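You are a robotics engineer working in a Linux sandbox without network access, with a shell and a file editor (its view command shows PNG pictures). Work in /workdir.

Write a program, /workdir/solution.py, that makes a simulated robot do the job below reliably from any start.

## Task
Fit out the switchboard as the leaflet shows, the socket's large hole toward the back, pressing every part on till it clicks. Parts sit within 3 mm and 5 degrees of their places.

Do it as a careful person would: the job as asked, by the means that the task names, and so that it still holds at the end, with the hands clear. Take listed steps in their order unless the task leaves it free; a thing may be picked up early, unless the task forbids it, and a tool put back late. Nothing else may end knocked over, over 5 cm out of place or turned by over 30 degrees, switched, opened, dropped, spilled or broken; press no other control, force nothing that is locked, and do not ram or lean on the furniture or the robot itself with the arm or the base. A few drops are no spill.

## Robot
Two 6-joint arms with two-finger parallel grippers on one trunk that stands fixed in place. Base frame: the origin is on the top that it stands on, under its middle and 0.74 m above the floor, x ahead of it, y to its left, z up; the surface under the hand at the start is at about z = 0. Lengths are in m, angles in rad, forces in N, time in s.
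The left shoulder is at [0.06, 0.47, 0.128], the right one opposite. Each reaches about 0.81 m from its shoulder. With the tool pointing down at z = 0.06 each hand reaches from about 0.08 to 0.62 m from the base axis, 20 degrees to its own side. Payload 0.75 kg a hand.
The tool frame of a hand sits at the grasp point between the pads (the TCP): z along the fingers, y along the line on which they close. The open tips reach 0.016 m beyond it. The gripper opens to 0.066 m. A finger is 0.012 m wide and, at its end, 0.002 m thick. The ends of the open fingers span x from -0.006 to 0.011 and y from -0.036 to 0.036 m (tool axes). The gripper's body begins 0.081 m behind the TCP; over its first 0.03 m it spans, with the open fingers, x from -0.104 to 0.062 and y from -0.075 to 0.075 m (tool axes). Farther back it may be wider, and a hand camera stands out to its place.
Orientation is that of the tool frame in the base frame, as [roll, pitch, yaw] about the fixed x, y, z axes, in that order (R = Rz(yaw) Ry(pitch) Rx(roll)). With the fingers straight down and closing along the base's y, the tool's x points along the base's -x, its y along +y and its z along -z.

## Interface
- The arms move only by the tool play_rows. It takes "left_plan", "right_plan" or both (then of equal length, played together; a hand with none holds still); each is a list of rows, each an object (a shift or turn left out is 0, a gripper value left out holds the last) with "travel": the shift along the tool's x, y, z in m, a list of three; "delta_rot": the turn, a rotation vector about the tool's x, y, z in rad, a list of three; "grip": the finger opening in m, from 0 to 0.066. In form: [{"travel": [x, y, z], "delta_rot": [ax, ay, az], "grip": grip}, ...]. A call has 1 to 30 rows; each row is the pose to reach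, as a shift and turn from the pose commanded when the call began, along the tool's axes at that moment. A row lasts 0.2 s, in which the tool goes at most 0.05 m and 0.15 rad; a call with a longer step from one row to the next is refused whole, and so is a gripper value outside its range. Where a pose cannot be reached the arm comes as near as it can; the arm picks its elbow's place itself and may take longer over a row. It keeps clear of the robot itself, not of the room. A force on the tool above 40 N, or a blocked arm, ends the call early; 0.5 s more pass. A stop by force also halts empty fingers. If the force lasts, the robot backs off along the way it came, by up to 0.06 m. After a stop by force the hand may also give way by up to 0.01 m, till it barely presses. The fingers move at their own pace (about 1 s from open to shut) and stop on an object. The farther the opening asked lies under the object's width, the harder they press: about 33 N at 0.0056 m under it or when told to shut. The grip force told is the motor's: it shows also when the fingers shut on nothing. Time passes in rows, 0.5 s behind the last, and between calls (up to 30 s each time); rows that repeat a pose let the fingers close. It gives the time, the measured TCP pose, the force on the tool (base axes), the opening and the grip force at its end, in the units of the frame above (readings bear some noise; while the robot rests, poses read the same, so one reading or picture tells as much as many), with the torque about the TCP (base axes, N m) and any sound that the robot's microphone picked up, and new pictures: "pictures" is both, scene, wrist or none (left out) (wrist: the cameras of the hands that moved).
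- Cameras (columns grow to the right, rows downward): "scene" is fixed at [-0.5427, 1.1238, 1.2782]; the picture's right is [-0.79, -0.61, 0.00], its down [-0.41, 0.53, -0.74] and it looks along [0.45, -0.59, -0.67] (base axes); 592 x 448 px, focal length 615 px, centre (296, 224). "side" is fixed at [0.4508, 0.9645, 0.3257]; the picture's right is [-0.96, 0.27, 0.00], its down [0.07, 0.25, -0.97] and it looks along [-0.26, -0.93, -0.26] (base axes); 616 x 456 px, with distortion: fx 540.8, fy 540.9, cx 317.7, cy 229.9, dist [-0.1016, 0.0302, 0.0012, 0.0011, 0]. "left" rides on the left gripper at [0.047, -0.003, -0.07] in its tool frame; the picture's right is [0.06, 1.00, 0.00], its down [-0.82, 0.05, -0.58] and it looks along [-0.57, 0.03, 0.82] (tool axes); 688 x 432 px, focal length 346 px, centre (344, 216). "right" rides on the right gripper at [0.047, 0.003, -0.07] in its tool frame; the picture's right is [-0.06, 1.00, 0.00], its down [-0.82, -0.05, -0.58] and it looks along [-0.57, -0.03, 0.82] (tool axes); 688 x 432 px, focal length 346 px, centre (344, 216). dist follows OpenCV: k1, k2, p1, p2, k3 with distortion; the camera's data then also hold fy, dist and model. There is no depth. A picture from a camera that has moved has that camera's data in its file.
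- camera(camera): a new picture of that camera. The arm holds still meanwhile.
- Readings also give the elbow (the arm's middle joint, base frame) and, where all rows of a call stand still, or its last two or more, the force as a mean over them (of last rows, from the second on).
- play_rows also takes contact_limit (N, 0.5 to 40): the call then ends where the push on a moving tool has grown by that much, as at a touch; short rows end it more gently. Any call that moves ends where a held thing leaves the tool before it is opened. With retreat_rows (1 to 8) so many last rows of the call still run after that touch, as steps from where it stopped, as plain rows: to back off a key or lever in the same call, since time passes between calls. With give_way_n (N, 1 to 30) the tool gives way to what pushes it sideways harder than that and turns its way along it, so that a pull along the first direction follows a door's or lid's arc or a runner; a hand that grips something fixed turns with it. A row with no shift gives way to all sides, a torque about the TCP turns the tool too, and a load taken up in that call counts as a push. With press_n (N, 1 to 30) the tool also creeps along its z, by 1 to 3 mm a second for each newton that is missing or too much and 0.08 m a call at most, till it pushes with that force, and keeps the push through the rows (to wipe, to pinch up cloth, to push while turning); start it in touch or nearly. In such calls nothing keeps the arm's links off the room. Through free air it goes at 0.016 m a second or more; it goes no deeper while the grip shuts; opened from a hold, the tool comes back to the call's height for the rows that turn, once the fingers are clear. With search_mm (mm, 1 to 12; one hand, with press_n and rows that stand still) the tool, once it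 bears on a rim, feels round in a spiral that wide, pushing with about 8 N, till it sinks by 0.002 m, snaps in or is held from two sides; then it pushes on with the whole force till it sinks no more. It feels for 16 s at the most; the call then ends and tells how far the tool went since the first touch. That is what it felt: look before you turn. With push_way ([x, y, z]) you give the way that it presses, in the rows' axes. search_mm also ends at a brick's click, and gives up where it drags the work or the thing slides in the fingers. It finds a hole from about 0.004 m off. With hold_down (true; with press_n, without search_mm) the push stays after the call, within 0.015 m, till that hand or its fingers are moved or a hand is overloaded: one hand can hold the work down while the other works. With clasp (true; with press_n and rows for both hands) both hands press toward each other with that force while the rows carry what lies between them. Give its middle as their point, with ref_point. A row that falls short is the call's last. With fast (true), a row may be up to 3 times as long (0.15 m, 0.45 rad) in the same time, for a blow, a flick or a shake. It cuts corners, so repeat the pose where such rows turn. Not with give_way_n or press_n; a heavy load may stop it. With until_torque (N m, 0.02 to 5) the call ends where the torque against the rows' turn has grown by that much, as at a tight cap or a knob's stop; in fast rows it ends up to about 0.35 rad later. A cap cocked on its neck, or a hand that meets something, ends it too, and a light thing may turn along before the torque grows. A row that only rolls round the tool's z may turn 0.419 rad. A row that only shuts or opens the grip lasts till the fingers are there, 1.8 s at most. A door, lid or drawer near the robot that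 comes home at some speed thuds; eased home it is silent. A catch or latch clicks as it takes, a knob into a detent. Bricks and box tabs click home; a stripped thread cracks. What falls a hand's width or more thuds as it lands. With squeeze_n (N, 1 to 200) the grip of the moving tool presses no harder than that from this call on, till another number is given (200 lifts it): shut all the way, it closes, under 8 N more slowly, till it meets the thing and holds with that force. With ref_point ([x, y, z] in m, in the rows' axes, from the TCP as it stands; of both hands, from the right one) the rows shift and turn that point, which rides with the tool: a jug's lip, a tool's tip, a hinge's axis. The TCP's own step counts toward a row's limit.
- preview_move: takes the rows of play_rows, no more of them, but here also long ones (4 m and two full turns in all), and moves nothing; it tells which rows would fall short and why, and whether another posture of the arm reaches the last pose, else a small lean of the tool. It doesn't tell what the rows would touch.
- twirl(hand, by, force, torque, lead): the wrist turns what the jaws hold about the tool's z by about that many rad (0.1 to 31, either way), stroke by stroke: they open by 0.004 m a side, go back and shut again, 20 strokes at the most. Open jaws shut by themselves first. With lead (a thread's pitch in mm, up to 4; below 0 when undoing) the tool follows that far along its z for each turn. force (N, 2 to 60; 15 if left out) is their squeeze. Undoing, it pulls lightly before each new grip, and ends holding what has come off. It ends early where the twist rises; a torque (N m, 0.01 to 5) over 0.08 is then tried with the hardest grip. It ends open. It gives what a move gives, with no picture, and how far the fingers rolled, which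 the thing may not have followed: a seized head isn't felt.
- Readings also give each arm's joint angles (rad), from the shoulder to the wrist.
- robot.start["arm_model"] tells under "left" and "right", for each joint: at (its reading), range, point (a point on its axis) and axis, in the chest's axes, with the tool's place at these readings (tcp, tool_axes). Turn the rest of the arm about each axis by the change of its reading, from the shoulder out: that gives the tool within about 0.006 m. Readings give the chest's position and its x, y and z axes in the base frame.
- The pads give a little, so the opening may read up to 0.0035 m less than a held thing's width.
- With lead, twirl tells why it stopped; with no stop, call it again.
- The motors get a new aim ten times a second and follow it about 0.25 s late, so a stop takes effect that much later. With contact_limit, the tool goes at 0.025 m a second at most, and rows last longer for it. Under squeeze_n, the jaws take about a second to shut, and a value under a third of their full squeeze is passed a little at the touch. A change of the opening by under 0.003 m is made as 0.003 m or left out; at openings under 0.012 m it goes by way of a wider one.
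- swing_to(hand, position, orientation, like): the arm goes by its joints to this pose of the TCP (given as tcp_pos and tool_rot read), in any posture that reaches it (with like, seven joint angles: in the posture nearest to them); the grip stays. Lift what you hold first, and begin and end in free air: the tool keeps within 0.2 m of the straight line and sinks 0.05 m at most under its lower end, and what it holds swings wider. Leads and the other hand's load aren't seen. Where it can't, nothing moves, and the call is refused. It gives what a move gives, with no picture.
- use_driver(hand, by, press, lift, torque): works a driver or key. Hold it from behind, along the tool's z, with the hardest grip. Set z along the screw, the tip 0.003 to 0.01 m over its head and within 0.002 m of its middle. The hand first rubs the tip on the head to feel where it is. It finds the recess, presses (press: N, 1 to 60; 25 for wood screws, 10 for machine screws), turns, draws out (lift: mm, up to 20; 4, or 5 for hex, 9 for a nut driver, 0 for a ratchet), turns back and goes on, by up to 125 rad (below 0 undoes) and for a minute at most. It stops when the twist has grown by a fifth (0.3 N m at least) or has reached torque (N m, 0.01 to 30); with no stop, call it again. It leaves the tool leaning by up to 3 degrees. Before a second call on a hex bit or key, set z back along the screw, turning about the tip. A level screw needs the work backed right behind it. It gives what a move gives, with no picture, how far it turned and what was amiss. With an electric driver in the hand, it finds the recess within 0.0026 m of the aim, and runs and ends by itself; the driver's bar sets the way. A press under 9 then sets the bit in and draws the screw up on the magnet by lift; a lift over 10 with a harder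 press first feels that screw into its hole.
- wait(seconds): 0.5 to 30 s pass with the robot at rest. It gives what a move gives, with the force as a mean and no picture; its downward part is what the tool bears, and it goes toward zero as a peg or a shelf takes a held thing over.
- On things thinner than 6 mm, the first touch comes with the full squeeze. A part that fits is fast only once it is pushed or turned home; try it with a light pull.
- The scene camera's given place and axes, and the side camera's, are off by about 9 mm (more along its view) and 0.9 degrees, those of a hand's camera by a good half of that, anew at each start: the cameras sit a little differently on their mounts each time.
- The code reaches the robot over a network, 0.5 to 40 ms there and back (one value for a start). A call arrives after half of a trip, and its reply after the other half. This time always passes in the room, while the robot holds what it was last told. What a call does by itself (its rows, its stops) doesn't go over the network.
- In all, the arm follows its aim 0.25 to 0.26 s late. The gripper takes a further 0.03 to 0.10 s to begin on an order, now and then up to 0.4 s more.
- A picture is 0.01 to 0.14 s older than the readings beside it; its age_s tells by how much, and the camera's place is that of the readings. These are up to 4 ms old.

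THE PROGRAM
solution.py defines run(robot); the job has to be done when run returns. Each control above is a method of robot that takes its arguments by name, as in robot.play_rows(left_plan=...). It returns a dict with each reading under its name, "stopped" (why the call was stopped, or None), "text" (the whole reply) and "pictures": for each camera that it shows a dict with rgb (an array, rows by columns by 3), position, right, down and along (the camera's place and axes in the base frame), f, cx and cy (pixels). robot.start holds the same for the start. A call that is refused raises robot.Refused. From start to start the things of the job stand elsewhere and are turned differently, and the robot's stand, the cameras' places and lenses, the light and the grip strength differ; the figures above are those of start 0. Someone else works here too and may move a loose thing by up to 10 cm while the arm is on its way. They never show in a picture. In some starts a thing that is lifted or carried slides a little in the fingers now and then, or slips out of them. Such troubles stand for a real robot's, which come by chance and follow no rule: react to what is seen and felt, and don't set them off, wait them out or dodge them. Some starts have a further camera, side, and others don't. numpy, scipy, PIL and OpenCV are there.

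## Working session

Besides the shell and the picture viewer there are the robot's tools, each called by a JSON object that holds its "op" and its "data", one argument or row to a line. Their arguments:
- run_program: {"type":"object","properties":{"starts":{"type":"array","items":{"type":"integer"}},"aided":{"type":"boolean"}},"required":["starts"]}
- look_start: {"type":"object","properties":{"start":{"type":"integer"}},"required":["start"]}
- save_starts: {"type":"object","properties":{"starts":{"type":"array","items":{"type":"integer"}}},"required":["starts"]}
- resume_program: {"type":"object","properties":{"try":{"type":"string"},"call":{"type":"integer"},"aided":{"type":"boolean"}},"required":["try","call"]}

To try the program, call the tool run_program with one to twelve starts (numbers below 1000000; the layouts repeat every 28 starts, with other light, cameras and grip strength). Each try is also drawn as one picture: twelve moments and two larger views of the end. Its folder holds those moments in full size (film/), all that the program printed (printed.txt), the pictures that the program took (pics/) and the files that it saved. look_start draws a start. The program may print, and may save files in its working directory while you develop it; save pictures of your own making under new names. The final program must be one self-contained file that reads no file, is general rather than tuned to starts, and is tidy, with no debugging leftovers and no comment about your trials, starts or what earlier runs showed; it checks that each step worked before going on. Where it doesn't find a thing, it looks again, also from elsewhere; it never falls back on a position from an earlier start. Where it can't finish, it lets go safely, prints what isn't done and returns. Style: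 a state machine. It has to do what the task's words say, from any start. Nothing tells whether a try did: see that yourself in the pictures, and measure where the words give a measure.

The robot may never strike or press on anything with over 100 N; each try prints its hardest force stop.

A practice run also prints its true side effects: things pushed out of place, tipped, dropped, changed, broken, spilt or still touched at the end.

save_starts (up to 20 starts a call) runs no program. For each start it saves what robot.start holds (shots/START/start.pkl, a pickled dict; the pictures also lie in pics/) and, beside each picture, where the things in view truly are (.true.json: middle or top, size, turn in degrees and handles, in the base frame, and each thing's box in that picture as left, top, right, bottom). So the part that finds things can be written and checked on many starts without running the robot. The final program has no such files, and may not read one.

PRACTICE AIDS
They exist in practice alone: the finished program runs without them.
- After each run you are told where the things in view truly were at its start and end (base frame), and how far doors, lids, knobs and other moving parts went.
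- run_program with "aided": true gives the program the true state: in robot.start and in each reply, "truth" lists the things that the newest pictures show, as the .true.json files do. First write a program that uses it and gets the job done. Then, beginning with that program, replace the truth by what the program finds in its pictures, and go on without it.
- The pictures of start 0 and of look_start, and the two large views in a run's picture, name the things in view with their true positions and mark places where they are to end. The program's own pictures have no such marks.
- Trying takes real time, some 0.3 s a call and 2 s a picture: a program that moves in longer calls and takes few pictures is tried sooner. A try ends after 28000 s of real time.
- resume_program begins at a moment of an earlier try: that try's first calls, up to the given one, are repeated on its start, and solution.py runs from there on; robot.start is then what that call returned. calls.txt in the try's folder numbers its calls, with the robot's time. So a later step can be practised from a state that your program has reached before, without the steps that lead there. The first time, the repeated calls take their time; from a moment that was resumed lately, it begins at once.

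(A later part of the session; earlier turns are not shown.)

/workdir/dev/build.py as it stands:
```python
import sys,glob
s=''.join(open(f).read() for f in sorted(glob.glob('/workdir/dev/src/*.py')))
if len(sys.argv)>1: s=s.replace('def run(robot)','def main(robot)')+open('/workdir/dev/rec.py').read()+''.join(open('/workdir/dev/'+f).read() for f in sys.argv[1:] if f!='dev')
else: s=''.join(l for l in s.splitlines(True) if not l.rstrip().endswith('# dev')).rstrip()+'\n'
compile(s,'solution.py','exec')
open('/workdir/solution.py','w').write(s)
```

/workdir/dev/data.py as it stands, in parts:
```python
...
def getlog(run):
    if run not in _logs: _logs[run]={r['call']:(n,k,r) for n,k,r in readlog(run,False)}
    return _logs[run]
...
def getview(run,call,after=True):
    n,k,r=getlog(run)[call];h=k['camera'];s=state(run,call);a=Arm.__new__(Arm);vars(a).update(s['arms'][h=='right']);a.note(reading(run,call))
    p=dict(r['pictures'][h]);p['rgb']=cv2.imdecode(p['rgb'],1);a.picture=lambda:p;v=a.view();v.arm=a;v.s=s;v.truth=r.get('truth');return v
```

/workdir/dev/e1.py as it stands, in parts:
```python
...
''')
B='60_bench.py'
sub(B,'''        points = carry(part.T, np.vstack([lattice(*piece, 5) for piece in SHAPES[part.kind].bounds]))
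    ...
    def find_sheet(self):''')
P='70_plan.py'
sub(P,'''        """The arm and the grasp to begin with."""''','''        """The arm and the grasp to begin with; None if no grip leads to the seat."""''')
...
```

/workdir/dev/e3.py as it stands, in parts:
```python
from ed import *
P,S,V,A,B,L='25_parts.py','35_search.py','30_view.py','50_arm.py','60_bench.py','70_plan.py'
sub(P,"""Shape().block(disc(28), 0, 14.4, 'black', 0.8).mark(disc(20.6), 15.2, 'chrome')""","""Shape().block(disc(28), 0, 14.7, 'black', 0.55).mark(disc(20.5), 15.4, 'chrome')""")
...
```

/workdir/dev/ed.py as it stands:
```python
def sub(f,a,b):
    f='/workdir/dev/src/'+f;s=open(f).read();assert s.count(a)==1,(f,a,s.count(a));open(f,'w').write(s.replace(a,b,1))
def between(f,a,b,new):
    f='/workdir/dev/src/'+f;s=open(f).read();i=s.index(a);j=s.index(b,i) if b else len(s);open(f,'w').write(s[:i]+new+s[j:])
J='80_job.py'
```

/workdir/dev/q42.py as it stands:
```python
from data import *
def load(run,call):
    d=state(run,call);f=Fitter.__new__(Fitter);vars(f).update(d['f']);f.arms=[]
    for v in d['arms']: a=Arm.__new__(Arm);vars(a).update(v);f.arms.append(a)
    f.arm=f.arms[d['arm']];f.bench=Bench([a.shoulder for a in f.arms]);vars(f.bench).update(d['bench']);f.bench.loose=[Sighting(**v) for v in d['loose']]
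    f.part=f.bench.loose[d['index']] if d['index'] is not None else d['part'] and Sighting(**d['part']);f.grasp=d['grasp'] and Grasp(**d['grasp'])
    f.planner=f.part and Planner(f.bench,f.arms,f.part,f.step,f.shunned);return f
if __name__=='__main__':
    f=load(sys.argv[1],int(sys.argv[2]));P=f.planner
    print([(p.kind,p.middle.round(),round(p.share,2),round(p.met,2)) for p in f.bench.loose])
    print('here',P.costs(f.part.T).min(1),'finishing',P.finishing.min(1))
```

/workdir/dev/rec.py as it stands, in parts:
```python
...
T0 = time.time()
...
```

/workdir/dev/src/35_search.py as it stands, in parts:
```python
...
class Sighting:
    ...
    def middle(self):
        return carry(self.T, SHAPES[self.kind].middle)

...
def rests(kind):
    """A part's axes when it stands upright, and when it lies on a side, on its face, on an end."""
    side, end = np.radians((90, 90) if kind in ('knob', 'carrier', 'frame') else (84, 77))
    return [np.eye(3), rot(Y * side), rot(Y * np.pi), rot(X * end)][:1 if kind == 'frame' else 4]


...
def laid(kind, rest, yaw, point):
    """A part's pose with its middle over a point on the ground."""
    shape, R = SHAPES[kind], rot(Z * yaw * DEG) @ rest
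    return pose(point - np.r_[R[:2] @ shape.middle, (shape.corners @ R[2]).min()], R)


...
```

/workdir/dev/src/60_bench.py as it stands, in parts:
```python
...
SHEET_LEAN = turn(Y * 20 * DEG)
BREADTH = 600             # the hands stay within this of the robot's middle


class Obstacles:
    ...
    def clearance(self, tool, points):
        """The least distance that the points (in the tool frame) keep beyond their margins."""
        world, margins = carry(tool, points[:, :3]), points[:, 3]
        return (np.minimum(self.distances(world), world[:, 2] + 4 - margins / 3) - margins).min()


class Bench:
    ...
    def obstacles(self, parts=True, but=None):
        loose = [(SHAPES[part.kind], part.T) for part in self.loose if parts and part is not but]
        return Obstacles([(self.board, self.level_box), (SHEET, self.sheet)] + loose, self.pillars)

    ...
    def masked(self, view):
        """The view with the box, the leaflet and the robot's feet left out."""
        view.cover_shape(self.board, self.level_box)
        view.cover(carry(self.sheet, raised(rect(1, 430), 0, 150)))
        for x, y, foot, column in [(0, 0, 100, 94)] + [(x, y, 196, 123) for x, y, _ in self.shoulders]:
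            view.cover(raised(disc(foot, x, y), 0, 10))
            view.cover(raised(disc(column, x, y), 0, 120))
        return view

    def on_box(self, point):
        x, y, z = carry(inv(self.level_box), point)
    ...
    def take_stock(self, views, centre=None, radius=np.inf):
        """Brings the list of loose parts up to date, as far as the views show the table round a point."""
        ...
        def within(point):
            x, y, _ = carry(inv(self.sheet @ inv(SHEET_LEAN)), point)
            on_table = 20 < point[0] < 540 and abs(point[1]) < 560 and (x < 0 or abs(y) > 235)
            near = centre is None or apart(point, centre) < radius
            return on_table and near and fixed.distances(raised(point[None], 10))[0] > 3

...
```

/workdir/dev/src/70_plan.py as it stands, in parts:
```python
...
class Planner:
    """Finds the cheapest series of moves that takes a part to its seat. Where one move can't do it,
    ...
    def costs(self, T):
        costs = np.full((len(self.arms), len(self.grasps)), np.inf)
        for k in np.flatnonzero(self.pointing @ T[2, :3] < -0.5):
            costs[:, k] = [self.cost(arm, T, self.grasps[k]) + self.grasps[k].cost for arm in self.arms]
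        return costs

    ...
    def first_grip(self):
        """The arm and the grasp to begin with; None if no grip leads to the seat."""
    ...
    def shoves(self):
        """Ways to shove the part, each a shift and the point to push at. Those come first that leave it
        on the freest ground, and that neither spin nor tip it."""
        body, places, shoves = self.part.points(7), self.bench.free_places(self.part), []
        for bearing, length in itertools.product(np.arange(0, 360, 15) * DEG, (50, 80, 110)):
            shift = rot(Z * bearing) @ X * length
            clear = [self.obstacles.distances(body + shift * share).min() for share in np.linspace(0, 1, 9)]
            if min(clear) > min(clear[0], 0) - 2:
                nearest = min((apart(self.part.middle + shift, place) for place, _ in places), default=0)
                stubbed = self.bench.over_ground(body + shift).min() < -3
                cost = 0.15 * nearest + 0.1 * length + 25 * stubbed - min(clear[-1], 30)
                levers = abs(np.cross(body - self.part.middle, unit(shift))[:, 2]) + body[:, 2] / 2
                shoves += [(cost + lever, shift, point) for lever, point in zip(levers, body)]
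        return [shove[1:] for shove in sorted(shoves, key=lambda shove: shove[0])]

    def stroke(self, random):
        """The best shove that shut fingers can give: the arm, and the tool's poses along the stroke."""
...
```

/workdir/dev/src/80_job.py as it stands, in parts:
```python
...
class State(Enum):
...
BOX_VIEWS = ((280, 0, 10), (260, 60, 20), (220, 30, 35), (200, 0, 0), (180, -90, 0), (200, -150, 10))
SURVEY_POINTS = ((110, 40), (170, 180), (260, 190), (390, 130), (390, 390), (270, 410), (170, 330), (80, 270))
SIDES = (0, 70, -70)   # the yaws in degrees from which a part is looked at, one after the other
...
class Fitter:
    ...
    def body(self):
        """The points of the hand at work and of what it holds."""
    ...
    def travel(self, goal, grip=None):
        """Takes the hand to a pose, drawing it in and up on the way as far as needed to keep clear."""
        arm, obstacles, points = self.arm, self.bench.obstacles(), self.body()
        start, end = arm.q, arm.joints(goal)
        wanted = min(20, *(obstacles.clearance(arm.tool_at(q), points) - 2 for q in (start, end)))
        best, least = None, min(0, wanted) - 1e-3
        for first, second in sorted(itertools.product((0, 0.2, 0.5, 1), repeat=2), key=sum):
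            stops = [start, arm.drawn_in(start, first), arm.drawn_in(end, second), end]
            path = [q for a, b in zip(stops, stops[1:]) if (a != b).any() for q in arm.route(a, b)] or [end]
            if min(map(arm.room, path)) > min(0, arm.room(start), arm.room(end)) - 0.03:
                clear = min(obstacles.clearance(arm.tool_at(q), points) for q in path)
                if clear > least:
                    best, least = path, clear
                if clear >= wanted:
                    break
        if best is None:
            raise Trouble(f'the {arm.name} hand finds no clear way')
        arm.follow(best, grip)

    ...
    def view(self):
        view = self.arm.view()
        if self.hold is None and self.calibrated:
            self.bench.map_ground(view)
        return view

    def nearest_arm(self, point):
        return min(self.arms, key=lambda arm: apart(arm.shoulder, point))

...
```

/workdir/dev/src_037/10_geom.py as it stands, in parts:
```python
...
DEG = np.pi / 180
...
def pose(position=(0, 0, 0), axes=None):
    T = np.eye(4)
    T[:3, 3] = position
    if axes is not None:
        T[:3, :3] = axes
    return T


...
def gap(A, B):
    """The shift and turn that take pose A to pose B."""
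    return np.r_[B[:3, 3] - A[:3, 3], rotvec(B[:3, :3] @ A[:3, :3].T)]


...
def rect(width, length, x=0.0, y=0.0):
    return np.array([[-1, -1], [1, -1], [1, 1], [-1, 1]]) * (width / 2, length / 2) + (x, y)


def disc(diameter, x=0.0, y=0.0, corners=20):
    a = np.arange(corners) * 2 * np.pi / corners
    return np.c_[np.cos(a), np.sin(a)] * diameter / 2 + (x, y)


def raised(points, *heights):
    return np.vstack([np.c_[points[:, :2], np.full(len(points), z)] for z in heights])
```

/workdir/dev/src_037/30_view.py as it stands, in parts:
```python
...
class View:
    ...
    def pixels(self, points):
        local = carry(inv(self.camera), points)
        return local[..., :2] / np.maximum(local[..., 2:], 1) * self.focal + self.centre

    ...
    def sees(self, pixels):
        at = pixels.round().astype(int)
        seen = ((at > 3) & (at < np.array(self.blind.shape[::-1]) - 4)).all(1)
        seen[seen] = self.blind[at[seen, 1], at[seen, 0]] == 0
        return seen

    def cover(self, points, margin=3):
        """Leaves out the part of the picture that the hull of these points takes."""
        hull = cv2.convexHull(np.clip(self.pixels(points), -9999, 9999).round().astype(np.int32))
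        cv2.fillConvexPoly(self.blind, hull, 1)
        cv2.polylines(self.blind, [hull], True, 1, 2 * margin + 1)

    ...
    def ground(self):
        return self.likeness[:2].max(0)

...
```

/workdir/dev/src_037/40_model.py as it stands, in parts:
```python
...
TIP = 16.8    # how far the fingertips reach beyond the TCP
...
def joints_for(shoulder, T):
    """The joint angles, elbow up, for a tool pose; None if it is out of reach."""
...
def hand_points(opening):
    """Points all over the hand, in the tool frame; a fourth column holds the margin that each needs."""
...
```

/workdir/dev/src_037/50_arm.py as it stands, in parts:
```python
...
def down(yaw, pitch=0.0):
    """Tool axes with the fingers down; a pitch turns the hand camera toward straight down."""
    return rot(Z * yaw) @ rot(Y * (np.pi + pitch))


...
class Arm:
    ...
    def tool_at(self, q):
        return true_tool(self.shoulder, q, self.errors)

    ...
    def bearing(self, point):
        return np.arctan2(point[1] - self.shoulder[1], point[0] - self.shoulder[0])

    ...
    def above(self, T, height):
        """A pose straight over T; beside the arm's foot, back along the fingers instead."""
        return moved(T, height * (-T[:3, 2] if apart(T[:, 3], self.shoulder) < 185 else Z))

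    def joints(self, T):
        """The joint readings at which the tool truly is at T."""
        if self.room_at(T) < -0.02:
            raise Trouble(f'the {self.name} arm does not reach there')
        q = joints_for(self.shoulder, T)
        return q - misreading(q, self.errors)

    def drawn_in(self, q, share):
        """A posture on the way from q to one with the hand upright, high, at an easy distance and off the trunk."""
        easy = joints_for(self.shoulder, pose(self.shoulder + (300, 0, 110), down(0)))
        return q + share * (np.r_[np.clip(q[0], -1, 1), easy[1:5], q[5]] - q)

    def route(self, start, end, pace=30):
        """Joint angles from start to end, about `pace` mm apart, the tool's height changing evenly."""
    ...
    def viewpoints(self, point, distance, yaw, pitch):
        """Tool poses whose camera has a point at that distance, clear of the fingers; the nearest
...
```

View /tmp/a.png

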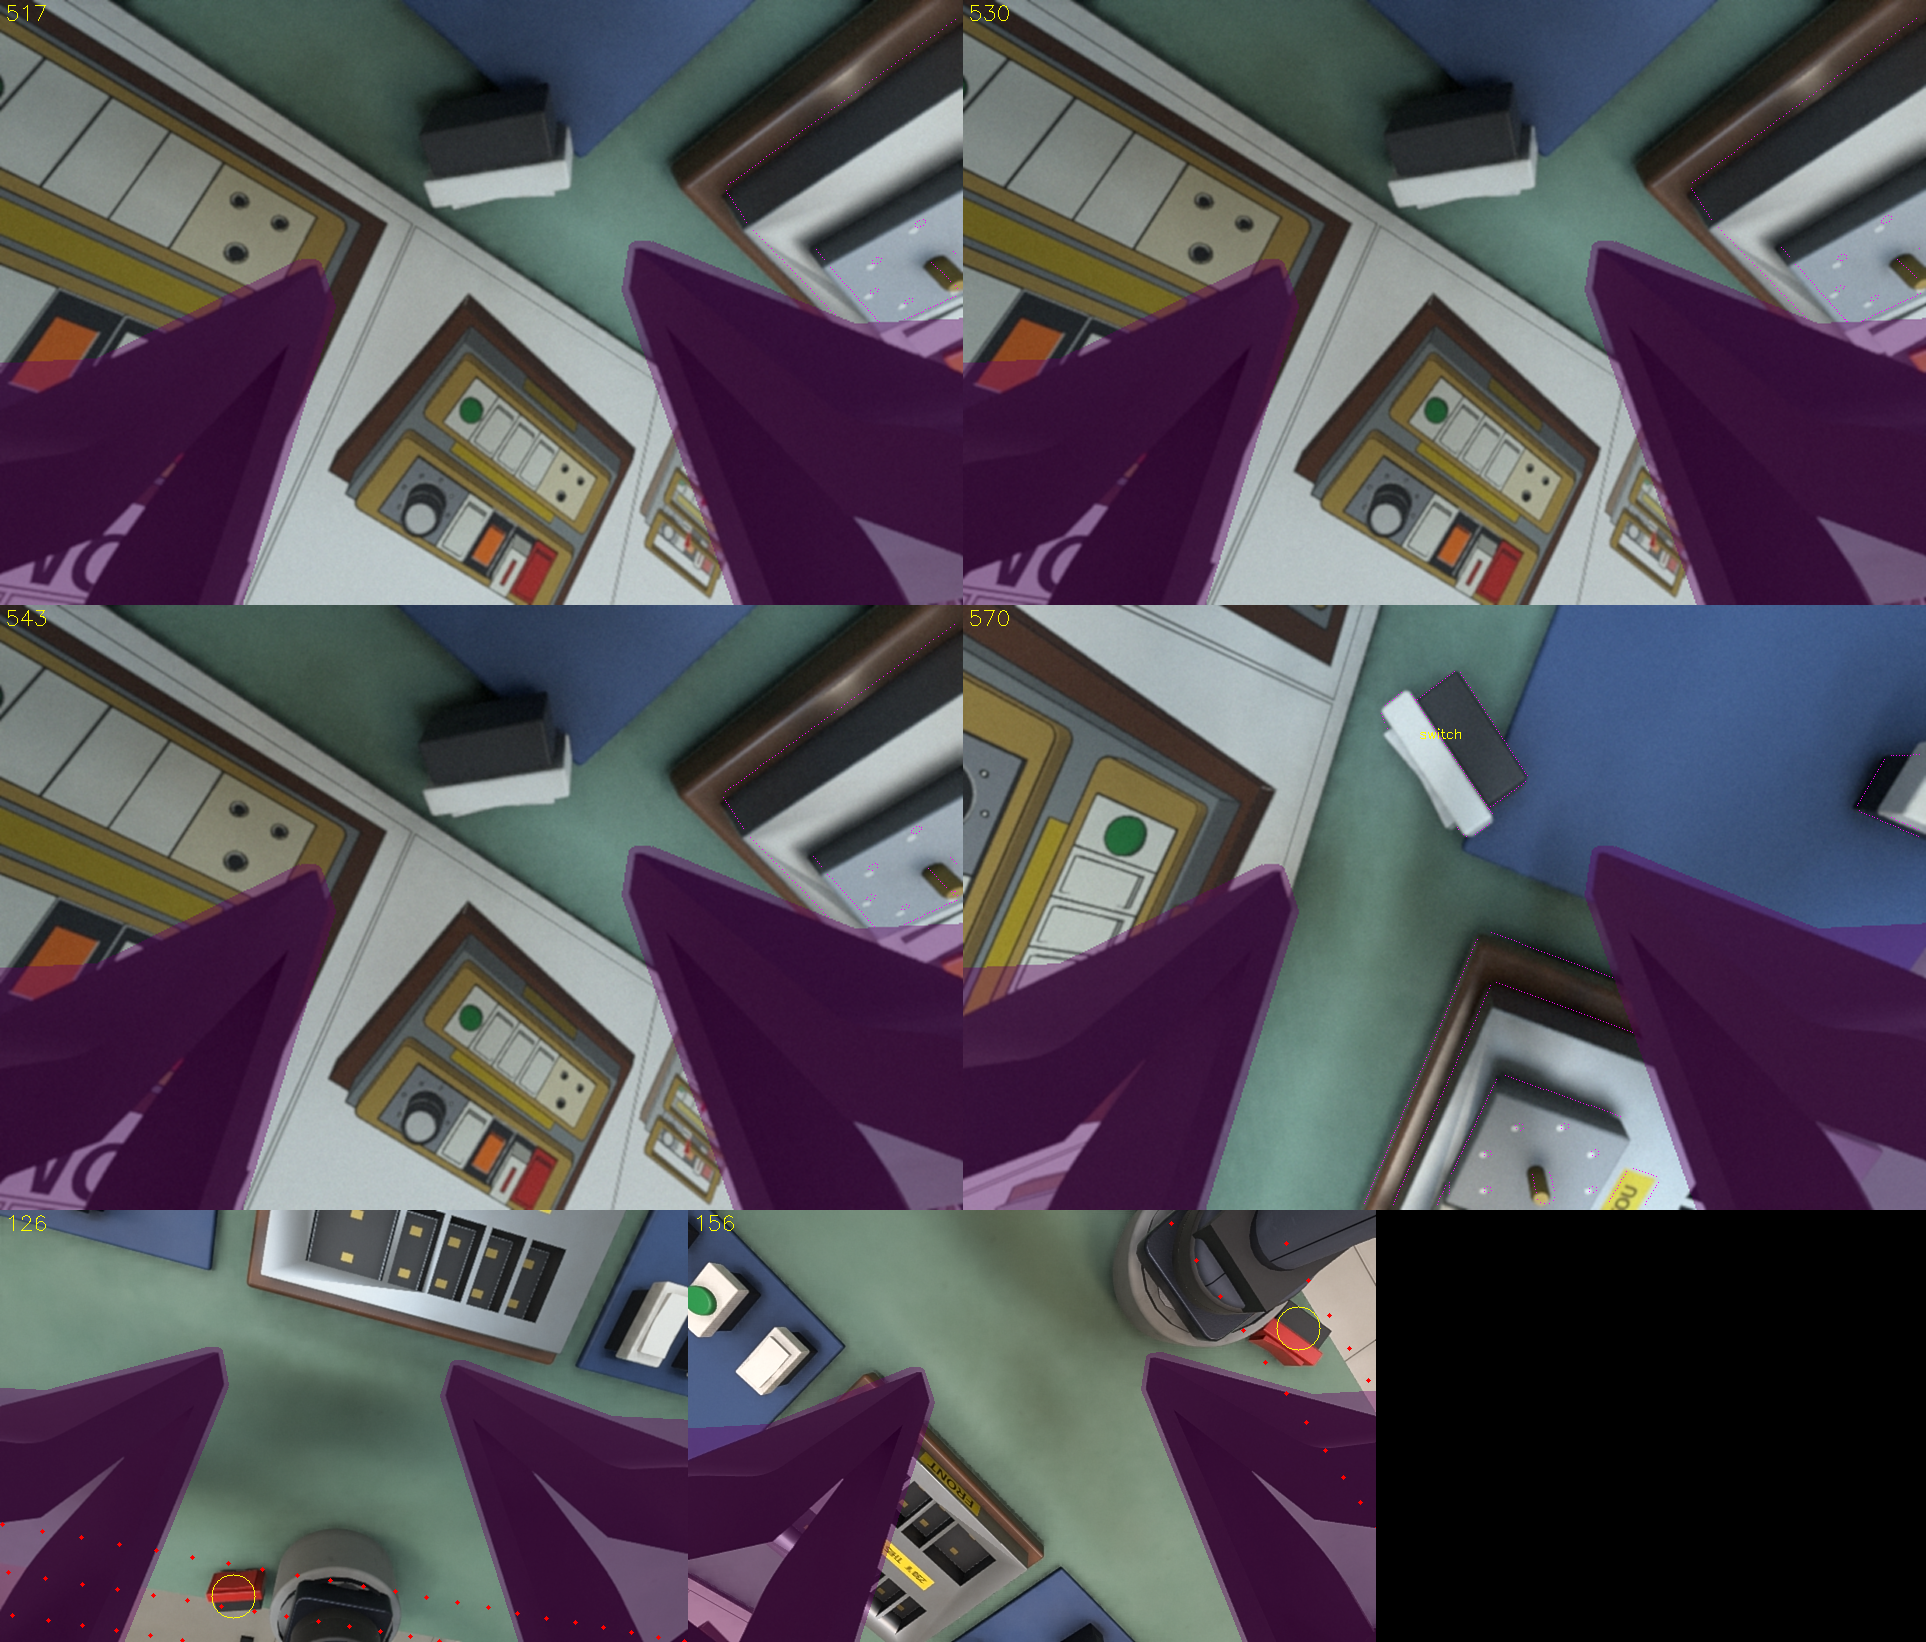

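```bash
cd /workdir/dev; cat > q72.py <<'EOF'
from q42 import *
import time
for run,call,kind,p,yaw in (('039_start77',126,'main',(-24,79,0),18),('039_start80',110,'main',(-6,288,0),-74),('039_start83',640,'knob',(-14,-161,0),112),('039_start77',126,'main',(-10,180,0),18),('039_start77',126,'main',(-10,-250,0),100),('039_start77',126,'main',(-10,-330,0),100),('039_start77',126,'main',(70,0,0),100)):
    f=load(run,call);part=Sighting(kind,laid(kind,rests(kind)[1],yaw,np.array(p,float)),1,1);f.bench.loose.append(part)
    P=Planner(f.bench,f.arms,part,f.step,[]);g=P.first_grip();print(p,'here',P.costs(part.T).min(1),g and g[0].name,end=' ')
    try:
        t=time.time();arm,s=P.stroke(np.random.default_rng(0));a,b=s[0],s[-1];print('| shove',arm.name,(a@pose(Z*TIP))[:3,3].round(),gap(a,b)[:3].round(),'lean %.0f'%(np.arccos(-a[2,2])/DEG),'%.1fs'%(time.time()-t),end=' ')
    except Trouble as e: print(e,end=' ')
    arm=f.nearest_arm(part.middle);obs=f.bench.obstacles();ok=[T for T in arm.viewpoints(part.middle,160,arm.bearing(part.middle),10*DEG) if obs.clearance(T,hand_points(66))>12]
    print('views',len(ok))
EOF
python3 q72.py
cat > q73.py <<'EOF'
from data import *
# where does the table end?
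for run in ('039_start76','039_start77','039_start78','039_start80','039_start82','037_start200','037_start221','037_start1018','037_start279'):
    L=getlog(run);xs=np.arange(-120,40,4.);acc=[]
    for c in sorted(L):
        if L[c][0]=='camera' and 44<c<130:
            v=getview(run,c)
            for y in (-300,-250,-200,-150,-100,100,150,200,250,300):
                u=v.pixels(np.c_[xs,np.full(len(xs),y),0*xs]);s=v.sees(u);g=np.full(len(xs),np.nan);cc,rr=u[s].round().astype(int).T;g[s]=v.ground[rr,cc];acc.append(g)
    m=np.nanmean(acc,0);print(run,''.join('?' if np.isnan(a) else str(min(int(a*10),9)) for a in m),xs[np.nanargmax(np.nan_to_num(m)>0.5)])
EOF
python3 q73.py 2>/dev/null
```

```text
(-24, 79, 0) here [7.83  inf] left | shove left [-44.  73.  16.] [89. 24.  0.] lean 31 0.9s views 77
(-6, 288, 0) here [1.32  inf] left | shove left [-24. 308.   9.] [ 65. -65.   0.] lean 17 0.9s views 170
(-14, -161, 0) here [3.48 0.64] right | shove right [ -35. -154.    4.] [ 89. -24.   0.] lean 17 0.4s views 270
(-10, 180, 0) here [0.63 8.9 ] left | shove left [-34. 173.   3.] [118.  32.   0.] lean 16 0.3s views 285
(-10, -250, 0) here [4.03 0.81] right | shove right [ -45. -247.    3.] [122.   0.   0.] lean 32 0.5s views 260
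(-10, -330, 0) here [ inf 2.02] right | shove right [ -29. -349.   10.] [86. 86.  0.] lean 13 0.6s views 91
(70, 0, 0) here [9.42 9.48] left the fingers cannot get at the main views 41
039_start76 ??????0000000000000799999999999999999999 -44.0
039_start77 ?????00000000000000499999999999999999999 -40.0
039_start78 ??????0000000000002599999999999999999999 -44.0
039_start80 ???0000000000000007999999999999999999999 -48.0
039_start82 ?????00000000000000899999999999999999999 -44.0
037_start200 ??????0000000000009999999999999999999999 -48.0
037_start221 ??????0000000000009999999999999999999999 -48.0
037_start1018 ?????00000000000000999999999999999999999 -44.0
037_start279 ??????0000000000004999999999999999999999 -44.0
```

```bash
cd /workdir/dev; grep -n "def cover" -A14 src/30_view.py | head -50; grep -n "def pixels" -A8 src/30_view.py
```

```text
49:    def cover(self, points, margin=3):
50-        """Leaves out the part of the picture that the hull of these points takes."""
51-        hull = cv2.convexHull(np.clip(self.pixels(points), -9999, 9999).round().astype(np.int32))
52-        cv2.fillConvexPoly(self.blind, hull, 1)
53-        cv2.polylines(self.blind, [hull], True, 1, 2 * margin + 1)
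54-
55:    def cover_shape(self, shape, T):
56-        for corners, _, _ in shape.pieces:
57-            self.cover(carry(T, corners))
58-
59-    @property
60-    @lru_cache(maxsize=2)   # the maps are large
61-    def likeness(self):
62-        """For each colour a map, from 0 to 1, of how well the pixels agree with it."""
63-        colour = log_colour(cv2.GaussianBlur(self.rgb, (0, 0), 0.7))
64-        headroom = math.log(255 + 12) - colour[..., 2:]   # a cast cannot push red or blue beyond full
65-        colour -= np.minimum(self.cast, headroom + np.float32((0, 0, np.inf)))
66-        maps = []
67-        for mean, spread in COLOURS.values():
68-            off = (colour - np.float32(mean)) / np.float32(spread)
69-            maps.append(1 / (1 + (np.einsum('ijk,ijk->ij', off, off) / 7) ** 3))
32:    def pixels(self, points):
33-        local = carry(inv(self.camera), points)
34-        return local[..., :2] / np.maximum(local[..., 2:], 1) * self.focal + self.centre
35-
36-    def ray(self, pixel):
37-        return self.camera[:3, :3] @ np.r_[(np.asarray(pixel) - self.centre) / self.focal, 1]
38-
39-    def point_at(self, pixel, height):
40-        ray = self.ray(pixel)
```

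```bash
cd /workdir/dev; python3 - <<'EOF'
from ed import *
B='60_bench.py'
sub(B,'''BREADTH = 600             # the hands stay within this of the robot's middle
''','''BREADTH = 600             # the hands stay within this of the robot's middle
NEAR_EDGE = -40           # where the table ends, behind the robot's middle
''')
sub(B,'''        """The view with the box, the leaflet and the robot's feet left out."""''','''        """The view with the box, the leaflet, the robot's feet and the floor left out."""''')
sub(B,'''            view.cover(raised(disc(column, x, y), 0, 120))
''','''            view.cover(raised(disc(column, x, y), 0, 120))
        for y in range(-500, 501, 200):
            view.cover(raised(rect(200, 200, NEAR_EDGE - 100, y), 0))
''')
sub(B,"on_table = 20 < point[0] < 540","on_table = NEAR_EDGE + 5 < point[0] < 540")
sub('70_plan.py',"(50, 80, 110)):","(50, 90, 150)):")
sub('70_plan.py',"cost = 0.15 * nearest + 0.1 * length + 25","cost = 0.2 * nearest + 0.05 * length + 25")
EOF
cat > q74.py <<'EOF'
from q42 import *
import time
for spec in sys.argv[1:]:
    run,a,b=spec.split(':');a,b=int(a),int(b);L=getlog(run);f=load(run,b+1);bench=f.bench;bench.loose=[];t=time.time()
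    views=[bench.masked(getview(run,c)) for c in sorted(L) if L[c][0]=='camera' and a<=c<=b]
    bench.take_stock(views);print(run,len(views),len(bench.loose),['%s(%d,%d %.2f)'%(p.kind,*p.middle[:2],p.share) for p in bench.loose if p.middle[0]<90],'%.0fs'%(time.time()-t),flush=True)
EOF
python3 q74.py 039_start76:44:79 039_start77:44:79 039_start82:44:79 037_start261:44:79 037_start205:44:79 & python3 q74.py 039_start77:134:170 039_start80:110:146 039_start80:170:207 039_start83:642:678 039_start83:686:722; wait
```

```text
039_start77 16 14 [] 18s
039_start76 16 14 [] 24s
039_start80 17 14 [] 20s
039_start77 16 14 [] 20s
039_start80 16 15 ['main(-1,288 0.65)'] 18s
039_start83 17 4 ['knob(-9,-161 0.56)'] 3s
039_start83 16 4 ['knob(-8,-158 0.68)'] 3s
039_start82 16 14 [] 19s
037_start261 16 14 [] 21s
037_start205 16 14 [] 21s
```

```bash
cd /workdir/dev; python3 - <<'EOF'
from ed import *
sub(J,"SURVEY_POINTS = ((110, 40), (170, 180), (260, 190), (390, 130), (390, 390), (270, 410), (170, 330), (80, 270))","SURVEY_POINTS = ((110, 40), (170, 180), (260, 190), (390, 130), (390, 390), (270, 410), (170, 330), (80, 270),\n                 (10, 150))")
EOF
grep -n "== SURVEY\|== RECOVER" ../runs/039_start{77,80,83}/notes.txt | cut -c1-90 | awk -F: '{c[$1]++; if(c[$1]<=8) print}' | cut -c9-; cat > r.py <<'EOF'
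_R={'77':'/workdir/runs/039_start77/states/%s','80':'/workdir/runs/039_start80/states/%s'}
EOF
```

```text
039_start77/notes.txt:30:[43] == SURVEY 0 main right t=0 wall=75
039_start77/notes.txt:62:[116] == RECOVER 0 main left t=263 wall=308
039_start77/notes.txt:74:[132] == SURVEY 0 main left t=0 wall=339
039_start77/notes.txt:89:[180] == RECOVER 0 main right t=0 wall=442
039_start77/notes.txt:95:[186] == RECOVER 0 main left t=0 wall=452
039_start77/notes.txt:97:[188] == SURVEY 0 main left t=444 wall=454
039_start77/notes.txt:112:[236] == RECOVER 0 main right t=0 wall=578
039_start77/notes.txt:118:[242] == RECOVER 0 main left t=0 wall=589
039_start80/notes.txt:30:[43] == SURVEY 0 main right t=0 wall=75
039_start80/notes.txt:48:[95] == RECOVER 0 main left t=226 wall=252
039_start80/notes.txt:60:[111] == SURVEY 0 main left t=0 wall=284
039_start80/notes.txt:75:[156] == RECOVER 0 main right t=0 wall=405
039_start80/notes.txt:81:[161] == RECOVER 0 main right t=0 wall=412
039_start80/notes.txt:87:[166] == RECOVER 0 main right t=0 wall=419
039_start80/notes.txt:89:[168] == SURVEY 0 main right t=404 wall=422
039_start80/notes.txt:104:[218] == RECOVER 0 main right t=0 wall=538
039_start83/notes.txt:30:[43] == SURVEY 0 main right t=0 wall=69
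039_start83/notes.txt:78:[126] == RECOVER 1 base right t=257 wall=294
039_start83/notes.txt:355:[479] == RECOVER 7 switch left t=842 wall=837
039_start83/notes.txt:477:[626] == RECOVER 10 knob right t=1078 wall=1021
039_start83/notes.txt:489:[642] == SURVEY 10 knob right t=0 wall=1045
039_start83/notes.txt:500:[685] == SURVEY 10 knob left t=0 wall=1108
039_start83/notes.txt:511:[728] == SURVEY 10 knob right t=0 wall=1168
039_start83/notes.txt:522:[771] == SURVEY 10 knob left t=0 wall=1231
```

```bash
cd /workdir/dev; cat > r.py <<'EOF'
RESUME='/workdir/runs/039_start77/states/116_RECOVER.pkl'
STOP_AT = lambda f, s: f.step > 0 and s is State.INSPECT or time.time() - T0 > 1500
EOF
python3 build.py r.py
```

```text
(no output)
```

{"op": "resume_program", "data": {
  "try": "039_start77",
  "call": 116,
  "aided": true
}}

```text
start 77: the program ran to its end; ended at 673 s after 170 calls; force stops 0; side effects: none; picture: runs/040_start77/film.png
truly, at the start (base frame, m): switchboard box middle [0.293, 0.007, 0.019], turned -90.0 degrees; red main switch middle [0.23, 0.333, 0.017], turned 128.0 degrees; black fuse base middle [0.253, -0.239, 0.019], turned -90.0 degrees; orange neon indicator middle [0.253, 0.203, 0.02], turned -90.0 degrees; white switch module middle [0.253, -0.137, 0.02], turned -90.0 degrees; grey fan regulator middle [0.181, -0.405, 0.018], turned -97.0 degrees; three pin socket module middle [0.253, 0.267, 0.019], turned -90.0 degrees; white switch module middle [0.203, 0.4, 0.013], turned -160.0 degrees; white switch module middle [0.348, 0.155, 0.02], turned -90.0 degrees; white switch module middle [0.395, -0.188, 0.015], turned -22.0 degrees; green bell push middle [0.253, -0.188, 0.021], turned -90.0 degrees;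 china fuse carrier middle [0.302, 0.417, 0.011], turned 64.0 degrees; black regulator knob middle [0.298, -0.394, 0.012], turned -109.0 degrees; gold cover frame middle [0.35, 0.297, 0.011], turned -90.0 degrees; gold cover frame middle [0.393, -0.312, 0.01], turned -179.0 degrees; right module board middle [0.303, -0.253, 0.003], turned -90.0 degrees
truly, at the end (base frame, m): switchboard box middle [0.293, 0.007, 0.019], turned -90.0 degrees; red main switch middle [-0.024, 0.079, 0.011], turned 18.0 degrees; black fuse base middle [0.253, -0.239, 0.019], turned -90.0 degrees; orange neon indicator middle [0.253, 0.203, 0.02], turned -90.0 degrees; white switch module middle [0.253, -0.137, 0.02], turned -90.0 degrees; grey fan regulator middle [0.181, -0.405, 0.018], turned -97.0 degrees; three pin socket module middle [0.253, 0.267, 0.019], turned -90.0 degrees; white switch module middle [0.203, 0.4, 0.013], turned -160.0 degrees; white switch module middle [0.348, 0.155, 0.02], turned -90.0 degrees; white switch module middle [0.395, -0.188, 0.015], turned -22.0 degrees; green bell push middle [0.253, -0.188, 0.021], turned -90.0 degrees; china fuse carrier middle [0.301, 0.417, 0.011], turned 64.0 degrees; black regulator knob middle [0.298, -0.394, 0.012], turned -109.0 degrees; gold cover frame middle [0.35, 0.297, 0.011], turned -90.0 degrees; gold cover frame middle [0.393, -0.312, 0.01], turned -179.0 degrees; left module board middle [0.303, 0.267, 0.003], turned -90.0 degrees
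step 1: no main is in sight
step 1: the left hand finds no clear way
step 1: the left hand finds no clear way
step 1: the left hand finds no clear way
step 1: the left hand finds no clear way
step 1: no main is in sight
step 1: the left hand finds no clear way
step 1: the left hand finds no clear way
step 1: the left hand finds no clear way
step 1: the left hand finds no clear way
step 1: from near by, that is the socket
step 1: from near by, that is the switch
step 1: from near by, that is the switch
step 1: from near by, that is the switch
step 1: from near by, that is the switch
step 1: from near by, that is the switch
step 1: no main is in sight
not done: main, base, neon, switch, regulator, socket, switch, switch, switch, bell, knob, carrier, frame, frame
```

```bash
cd /workdir; grep -v "examine\|push\|box \[" runs/040_start77/notes.txt | cut -c1-330 | head -70
```

```text
[116] == RECOVER 0 main left t=263 wall=116
[118]    LOST at [217.3  47.7 120.4]
[118] == SEARCH 0 main left t=266 wall=118
[126]    loose frame(396,-319 t3 0.42) frame(362,294 t0 0.54) socket(263,262 t5 0.80) regulator(186,-406 t3 0.80) switch(263,-144 t0 0.79) switch(361,148 t0 0.76) neon(261,197 t4 0.55) bell(262,-192 t4 0.62) switch(401,-192 t88 0.75) base(258,-242 t3 0.74) switch(213,398 t92 0.60) knob(303,-398 t23 0.73) carrier(312,415 t97 0.65
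[126] == SEARCH_BOX 0 main left t=0 wall=128
[128]    strays []
[130]    strays []
[132]    strays []
[132] == CHOOSE 0 main left t=0 wall=136
[132] == SURVEY 0 main left t=0 wall=136
[173]    sheet [485. -30.] 10.0 0.46486595
[173]    loose frame(401,-317 t1 0.56) frame(363,294 t0 0.55) regulator(186,-407 t3 0.78) socket(262,265 t4 0.84) switch(261,-132 t11 0.75) switch(361,147 t4 0.78) switch(403,-191 t80 0.74) switch(213,396 t92 0.77) main(-16,75 t84 0.67) neon(262,196 t3 0.61) bell(258,-191 t0 0.70) base(258,-242 t7 0.73) knob(302,-399 t7 0.81) ca
[173] == CHOOSE 0 main right t=0 wall=209
[173] == INSPECT 0 main right t=0 wall=209
[175] TROUBLE the left hand finds no clear way
[175] == RECOVER 0 main left t=415 wall=219
[177] == CHOOSE 0 main left t=418 wall=221
[177] == INSPECT 0 main left t=418 wall=221
[181]    close main [-17.2  75.4  12. ] tilt 84 share 0.71 met 0.92 | true main [-6.8  3.6 -1. ] t84 y18
[181] == PLAN 0 main left t=0 wall=226
[181]    plan cost 47.6 (here 8.2, direct inf)
[182] == PICK 0 main left t=436 wall=237
[182] TROUBLE the left hand finds no clear way
[182] == RECOVER 0 main left t=436 wall=238
[184] == CHOOSE 0 main left t=440 wall=239
[184] == INSPECT 0 main left t=440 wall=239
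[185] TROUBLE the left hand finds no clear way
[185] == RECOVER 0 main left t=440 wall=240
[187] == CHOOSE 0 main left t=444 wall=241
[187] == INSPECT 0 main left t=444 wall=241
[188] TROUBLE the left hand finds no clear way
[188] == RECOVER 0 main left t=444 wall=242
[190] == CHOOSE 0 main left t=448 wall=244
[190] == SURVEY 0 main left t=448 wall=244
[230]    sheet [485. -30.] 10.0 0.46999276
[230]    loose frame(394,-317 t4 0.45) socket(262,263 t11 0.82) regulator(185,-409 t6 0.82) frame(361,293 t2 0.42) switch(263,-147 t4 0.75) switch(402,-192 t87 0.83) bell(262,-198 t4 0.69) switch(356,153 t7 0.87) socket(274,287 t0 0.47) main(-15,75 t84 0.50) neon(262,199 t3 0.52) base(264,-256 t64 0.50) switch(211,396 t96 0.46) 
[230] == CHOOSE 0 main right t=0 wall=309
[230] == INSPECT 0 main right t=0 wall=309
[236]    close main [-17.3  75.3  11.7] tilt 84 share 0.73 met 0.93 | true main [-6.7  3.7 -0.7] t84 y18
[236] == PLAN 0 main left t=0 wall=329
[236]    plan cost 50.2 (here 9.1, direct inf)
[237] == PICK 0 main left t=567 wall=344
[237] TROUBLE the left hand finds no clear way
[237] == RECOVER 0 main left t=567 wall=345
[239] == CHOOSE 0 main left t=571 wall=347
[239] == INSPECT 0 main left t=571 wall=347
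[240] TROUBLE the left hand finds no clear way
[240] == RECOVER 0 main left t=571 wall=348
[242] == CHOOSE 0 main left t=575 wall=350
[242] == INSPECT 0 main left t=575 wall=350
[243] TROUBLE the left hand finds no clear way
[243] == RECOVER 0 main left t=575 wall=351
[245] == CHOOSE 0 main left t=578 wall=354
[245] == INSPECT 0 main left t=578 wall=354
[248]    close main [-17.6  75.3  11.5] tilt 84 share 0.73 met 0.87 | true main [-6.4  3.7 -0.5] t84 y18
[248] == PLAN 0 main left t=0 wall=358
[248]    plan cost 52.6 (here 13.2, direct inf)
[249] == PICK 0 main left t=594 wall=372
[249] TROUBLE the left hand finds no clear way
[249] == RECOVER 0 main left t=594 wall=372
[251] == CHOOSE 0 main left t=597 wall=374
[251] == INSPECT 0 main left t=597 wall=374
[254]    close socket [262.5 263.3  19.6] tilt 0 share 0.79 met 0.97 | true socket [-9.5  3.7 -0.6] t0 y-90
[254] TROUBLE from near by, that is the socket
[254] == RECOVER 0 main left t=0 wall=381
[256] == CHOOSE 0 main left t=609 wall=384
[256] == INSPECT 0 main left t=609 wall=384
[259]    close switch [262.6 275.3  20.3] tilt 0 share 0.48 met 0.65 | true socket [-9.6 -8.3 -1.3] t0 y-90
[259] TROUBLE from near by, that is the switch
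[259] == RECOVER 0 main left t=0 wall=389
```

```bash
cd /workdir/dev; cat > q75.py <<'EOF'
from q42 import *
np.set_printoptions(precision=2,suppress=True)
f=load(sys.argv[1],int(sys.argv[2]));arm=f.arm;tool=f.part.T@f.grasp.T;goal=arm.above(tool,45)
obs,pts=f.bench.obstacles(),f.body();start,end=arm.q,arm.joints(goal);print(arm.opening,start,end,goal[:3,3],[obs.clearance(arm.tool_at(q),pts) for q in (start,end)],obs.clearance(goal,hand_points(round(f.grasp.width+6))))
for a,b in ((0,0),(0,.5),(.5,.5),(1,1),(0,1)):
    stops=[start,arm.drawn_in(start,a),arm.drawn_in(end,b),end];path=[q for a,b in zip(stops,stops[1:]) if (a!=b).any() for q in arm.route(a,b)]
    print(a,b,'room %.2f'%min(map(arm.room,path)),np.array([obs.clearance(arm.tool_at(q),pts) for q in path]).round().astype(int))
EOF
python3 q75.py 040_start77 182 2>&1 | cut -c1-250; ls ../runs/040_start77/states | grep ^18
```

```text
66.0 [1.38 0.14 2.02 0.67 1.05 1.31] [ 1.93  0.11  2.06 -0.47  0.82 -2.2 ] [-20.45  81.65  67.9 ] [np.float64(14.039149929756263), np.float64(5.503138184515677)] 5.517577425756542
0 0 room 0.52 [  7   0  -5  -8  -7  -5  -5  -7  -9  -8  -4   3  10   6  -7 -20 -33 -37 -31 -35 -33 -39 -28 -15  -1   8  -1  -9 -13 -15 -12 -12 -11 -16 -16 -11  -4   5   3  -1  -2   0   5   6]
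0 0.5 room 0.52 [ 10   5   2   0   0   1   5   6   8   7   6   8  11  15  21  28  26  17   9   2  -3  -5  -3   2   1   3   0   1   5  11  19  28  28  28  28  28  28  28  28  28  28  27  15   4  -6 -12  -9  -1 -10
 -10  -1   6]
0.5 0.5 room 0.52 [ 22  28  28  28  28  28  28  28  28  28  28  28  28  28  28  28  28  28  28  28  28  28  28  28  28  28  28  28  28  28  28  28  28  28  26  27  28  28  28  28  28  28  28  28  28  28  27  15   4
  -6 -12  -9  -1 -10 -10  -1   6]
1 1 room 0.36 [ 22  28  28  28  28  28  28  28  28  28  28  28  28  28  28  28  28  28  28  28  28  28  28  28  28  28  28  28  28  28  28  28  28  28  28  28  28  28  28  28  28  28  28  28  28  28  28  28  28
  28  28  28  28  28  28  28  28  28  28  28  20   8  -3 -11 -10  -1  -9 -11  -2   6]
0 1 room 0.36 [ 14  13  12  12  13  14  16  18  22  26  28  28  28  28  28  28  28  28  28  28  28  28  28  28  28  28  28  28  28  28  28  28  28  28  28  28  28  28  28  28  28  28  28  28  28  28  28  28  28
  28  28  28  28  28  28  28  28  28  28  20   8  -3 -11 -10  -1  -9 -11  -2   6]
181_PLAN.pkl
182_PICK.pkl
182_RECOVER.pkl
184_CHOOSE.pkl
184_INSPECT.pkl
185_RECOVER.pkl
187_CHOOSE.pkl
187_INSPECT.pkl
188_RECOVER.pkl
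```

```bash
cd /workdir/dev; python3 - <<'EOF'
from ed import *
sub('50_arm.py','''    def drawn_in(self, q, share):
        """A posture on the way from q to one with the hand upright, high, at an easy distance and off the trunk."""
        easy = joints_for(self.shoulder, pose(self.shoulder + (300, 0, 110), down(0)))
        return q + share * (np.r_[np.clip(q[0], -1, 1), easy[1:5], q[5]] - q)
''','''    def detours(self, q):
        """Postures ever farther on the way from q to one with the hand upright, high, at an easy distance
        and swung away from the trunk; and last that one without the swing."""
        easy = np.r_[q[0], joints_for(self.shoulder, pose(self.shoulder + (300, 0, 110), down(0)))[1:5], q[5]]
        swung = np.r_[np.clip(q[0], -1, 1), easy[1:]]
        return [q + share * (swung - q) for share in (0, 0.2, 0.5, 1)] + [easy]
''')
sub(J,'''        for first, second in sorted(itertools.product((0, 0.2, 0.5, 1), repeat=2), key=sum):
            stops = [start, arm.drawn_in(start, first), arm.drawn_in(end, second), end]
''','''        outward, inward = arm.detours(start), arm.detours(end)
        for first, second in sorted(np.ndindex(len(outward), len(inward)), key=lambda pair: np.hypot(*pair)):
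            stops = [start, outward[first], inward[second], end]
''')
EOF
cat > r.py <<'EOF'
RESUME='/workdir/runs/040_start77/states/173_CHOOSE.pkl'
STOP_AT = lambda f, s: f.step > 0 and s is State.INSPECT or time.time() - T0 > 1500
EOF
python3 build.py r.py
```

```text
(no output)
```

{"op": "resume_program", "data": {
  "try": "040_start77",
  "call": 173,
  "aided": true
}}

```text
start 77: the program ran to its end; ended at 543 s after 81 calls; force stops 0; side effects: none; picture: runs/041_start77/film.png
truly, at the start (base frame, m): switchboard box middle [0.293, 0.007, 0.019], turned -90.0 degrees; red main switch middle [0.23, 0.333, 0.017], turned 128.0 degrees; black fuse base middle [0.253, -0.239, 0.019], turned -90.0 degrees; orange neon indicator middle [0.253, 0.203, 0.02], turned -90.0 degrees; white switch module middle [0.253, -0.137, 0.02], turned -90.0 degrees; grey fan regulator middle [0.181, -0.405, 0.018], turned -97.0 degrees; three pin socket module middle [0.253, 0.267, 0.019], turned -90.0 degrees; white switch module middle [0.203, 0.4, 0.013], turned -160.0 degrees; white switch module middle [0.348, 0.155, 0.02], turned -90.0 degrees; white switch module middle [0.395, -0.188, 0.015], turned -22.0 degrees; green bell push middle [0.253, -0.188, 0.021], turned -90.0 degrees; china fuse carrier middle [0.302, 0.417, 0.011], turned 64.0 degrees; black regulator knob middle [0.298, -0.394, 0.012], turned -109.0 degrees; gold cover frame middle [0.35, 0.297, 0.011], turned -90.0 degrees; gold cover frame middle [0.393, -0.312, 0.01], turned -179.0 degrees; right module board middle [0.303, -0.253, 0.003], turned -90.0 degrees
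truly, at the end (base frame, m): switchboard box middle [0.293, 0.007, 0.019], turned -90.0 degrees; red main switch middle [0.331, 0.063, 0.037], turned 90.0 degrees; black fuse base middle [0.253, -0.239, 0.019], turned -90.0 degrees; orange neon indicator middle [0.253, 0.203, 0.02], turned -90.0 degrees; white switch module middle [0.253, -0.137, 0.02], turned -90.0 degrees; grey fan regulator middle [0.181, -0.405, 0.018], turned -97.0 degrees; three pin socket module middle [0.253, 0.267, 0.019], turned -90.0 degrees; white switch module middle [0.203, 0.4, 0.013], turned -160.0 degrees; white switch module middle [0.348, 0.155, 0.02], turned -90.0 degrees; white switch module middle [0.395, -0.188, 0.015], turned -22.0 degrees; green bell push middle [0.253, -0.188, 0.021], turned -90.0 degrees; china fuse carrier middle [0.301, 0.417, 0.011], turned 64.0 degrees; black regulator knob middle [0.298, -0.394, 0.012], turned -109.0 degrees; gold cover frame middle [0.35, 0.297, 0.011], turned -90.0 degrees; gold cover frame middle [0.393, -0.312, 0.01], turned -179.0 degrees; left module board middle [0.303, 0.267, 0.003], turned -90.0 degrees
```

```bash
cd /workdir; grep -v "examine\|push\|box \[\|loose" runs/041_start77/notes.txt | cut -c1-230 | head -60
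```

```text
[173] == CHOOSE 0 main right t=392 wall=78
[173] == INSPECT 0 main right t=392 wall=78
[178]    close main [-17.6  72.3  10.1] tilt 84 share 0.57 met 0.96 | true main [-6.4  6.7  0.9] t84 y18
[178] == PLAN 0 main left t=0 wall=89
[178]    plan cost 48.4 (here 8.6, direct inf)
[179] == PICK 0 main left t=416 wall=102
[182]    second look [-0.7  2.3  2.3 -0.6  0.4 -0.3] 0.79
[185]    at grasp [-0.4  0.1 -1.2 -0.  -0.  -0.1] 41.6
[186]    width 27.3 27.6
[187] == CARRY 0 main left t=437 wall=115
[188]    hold [-0.1  0.5  0.8  0.   0.  -0.1] 0.92 | true main [-6.1  3.6  0.2] t84 y17
[188] == SET_DOWN 0 main left t=0 wall=116
[191]    hold [ 0.6  0.4 -0.6  0.  -1.1 -0.1] 0.90 | true main [-9.2  3.8  0.2] t84 y-153
[193]    put down [-0.  -0.7 -0.4 -0.2  0.   0.1] [ 0.2 -0.8  9. ]
[197] == INSPECT 0 main left t=453 wall=130
[200]    close main [109.8 229.4  11. ] tilt 84 share 0.72 met 0.91 | true main [-7.8  3.6  0. ] t84 y-149
[200] == PLAN 0 main left t=0 wall=133
[200]    plan cost 20.1 (here 2.2, direct inf)
[201] == PICK 0 main left t=466 wall=148
[203]    second look [-0.7 -0.6  0.  -0.9  1.3  0.1] 0.94
[206]    at grasp [ 0.7  0.2 -0.4 -0.1 -0.  -0.1] 59.0
[207]    width 43.9 45.0
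[208] == CARRY 0 main left t=476 wall=156
[209]    hold [-0.4 -0.3  0.8 -0.  -0.2 -0. ] 0.96 | true main [-7.8  3.2  1.1] t84 y-149
[209] == SET_DOWN 0 main left t=0 wall=157
[212]    hold [ 0.3  0.  -1.3  0.   0.  -0. ] 0.92 | true main [-8.1  5.6 -2.1] t1 y-29
[214]    put down [ 0.6 -2.1  2.1 -0.6 -0.3  0. ] [-0.8  3.5 13.7]
[218] == INSPECT 0 main left t=493 wall=174
[222]    close main [160.3 155.5  13.3] tilt 0 share 0.87 met 0.89 | true main [-8.3  3.5  0.7] t0 y-30
[222] == PLAN 0 main left t=0 wall=181
[222]    plan cost 2.9 (here 0.5, direct 2.9)
[223] == PICK 0 main left t=504 wall=182
[225]    second look [ 0.9 -1.  -0.3 -0.1 -0.   0. ] 0.91
[228]    at grasp [ 1.   0.8 -0.   0.1  0.   0.6] 59.0
[229]    width 43.9 45.0
[230] == CARRY 0 main left t=515 wall=190
[231]    hold [-0.7  0.  -0.7 -0.  -0.1  0.1] 0.95 | true main [-9.4  4.   1.2] t0 y-29
[231] == ALIGN 0 main left t=0 wall=191
[234]    hold [ 0.1  0.  -0.2 -0.1  0.3  0.1] 0.86 | true main [-7.9  2.6  1.2] t0 y90
[234] == INSERT 0 main left t=0 wall=198
[236]    hold [-0.1 -0.   0.1 -0.  -0.1  0.1] 0.83 | true main [-8.2  2.4  1.7] t1 y90
[238]    near [ 1.7 -0.6]
[241]    near [0.8 0.1]
[242]    peck [-0.5 -0.3] [-0.   0.1 10. ] from [-0.2 -0.3 18.2 -0.2 -0.  -0. ] [0.1 0.8 3.2]
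[242] == PRESS 0 main left t=532 wall=211
[248]    heard snap
[252] == VERIFY 0 main left t=542 wall=221
[254]    seated [ 0.3  0.  -1.2 -0.   0.  -0.1] 0.97 | true main [-8.   2.9  0.3] t0 y90
[254] == CHOOSE 0 main left t=0 wall=222
[254] == INSPECT 1 base left t=0 wall=222
```

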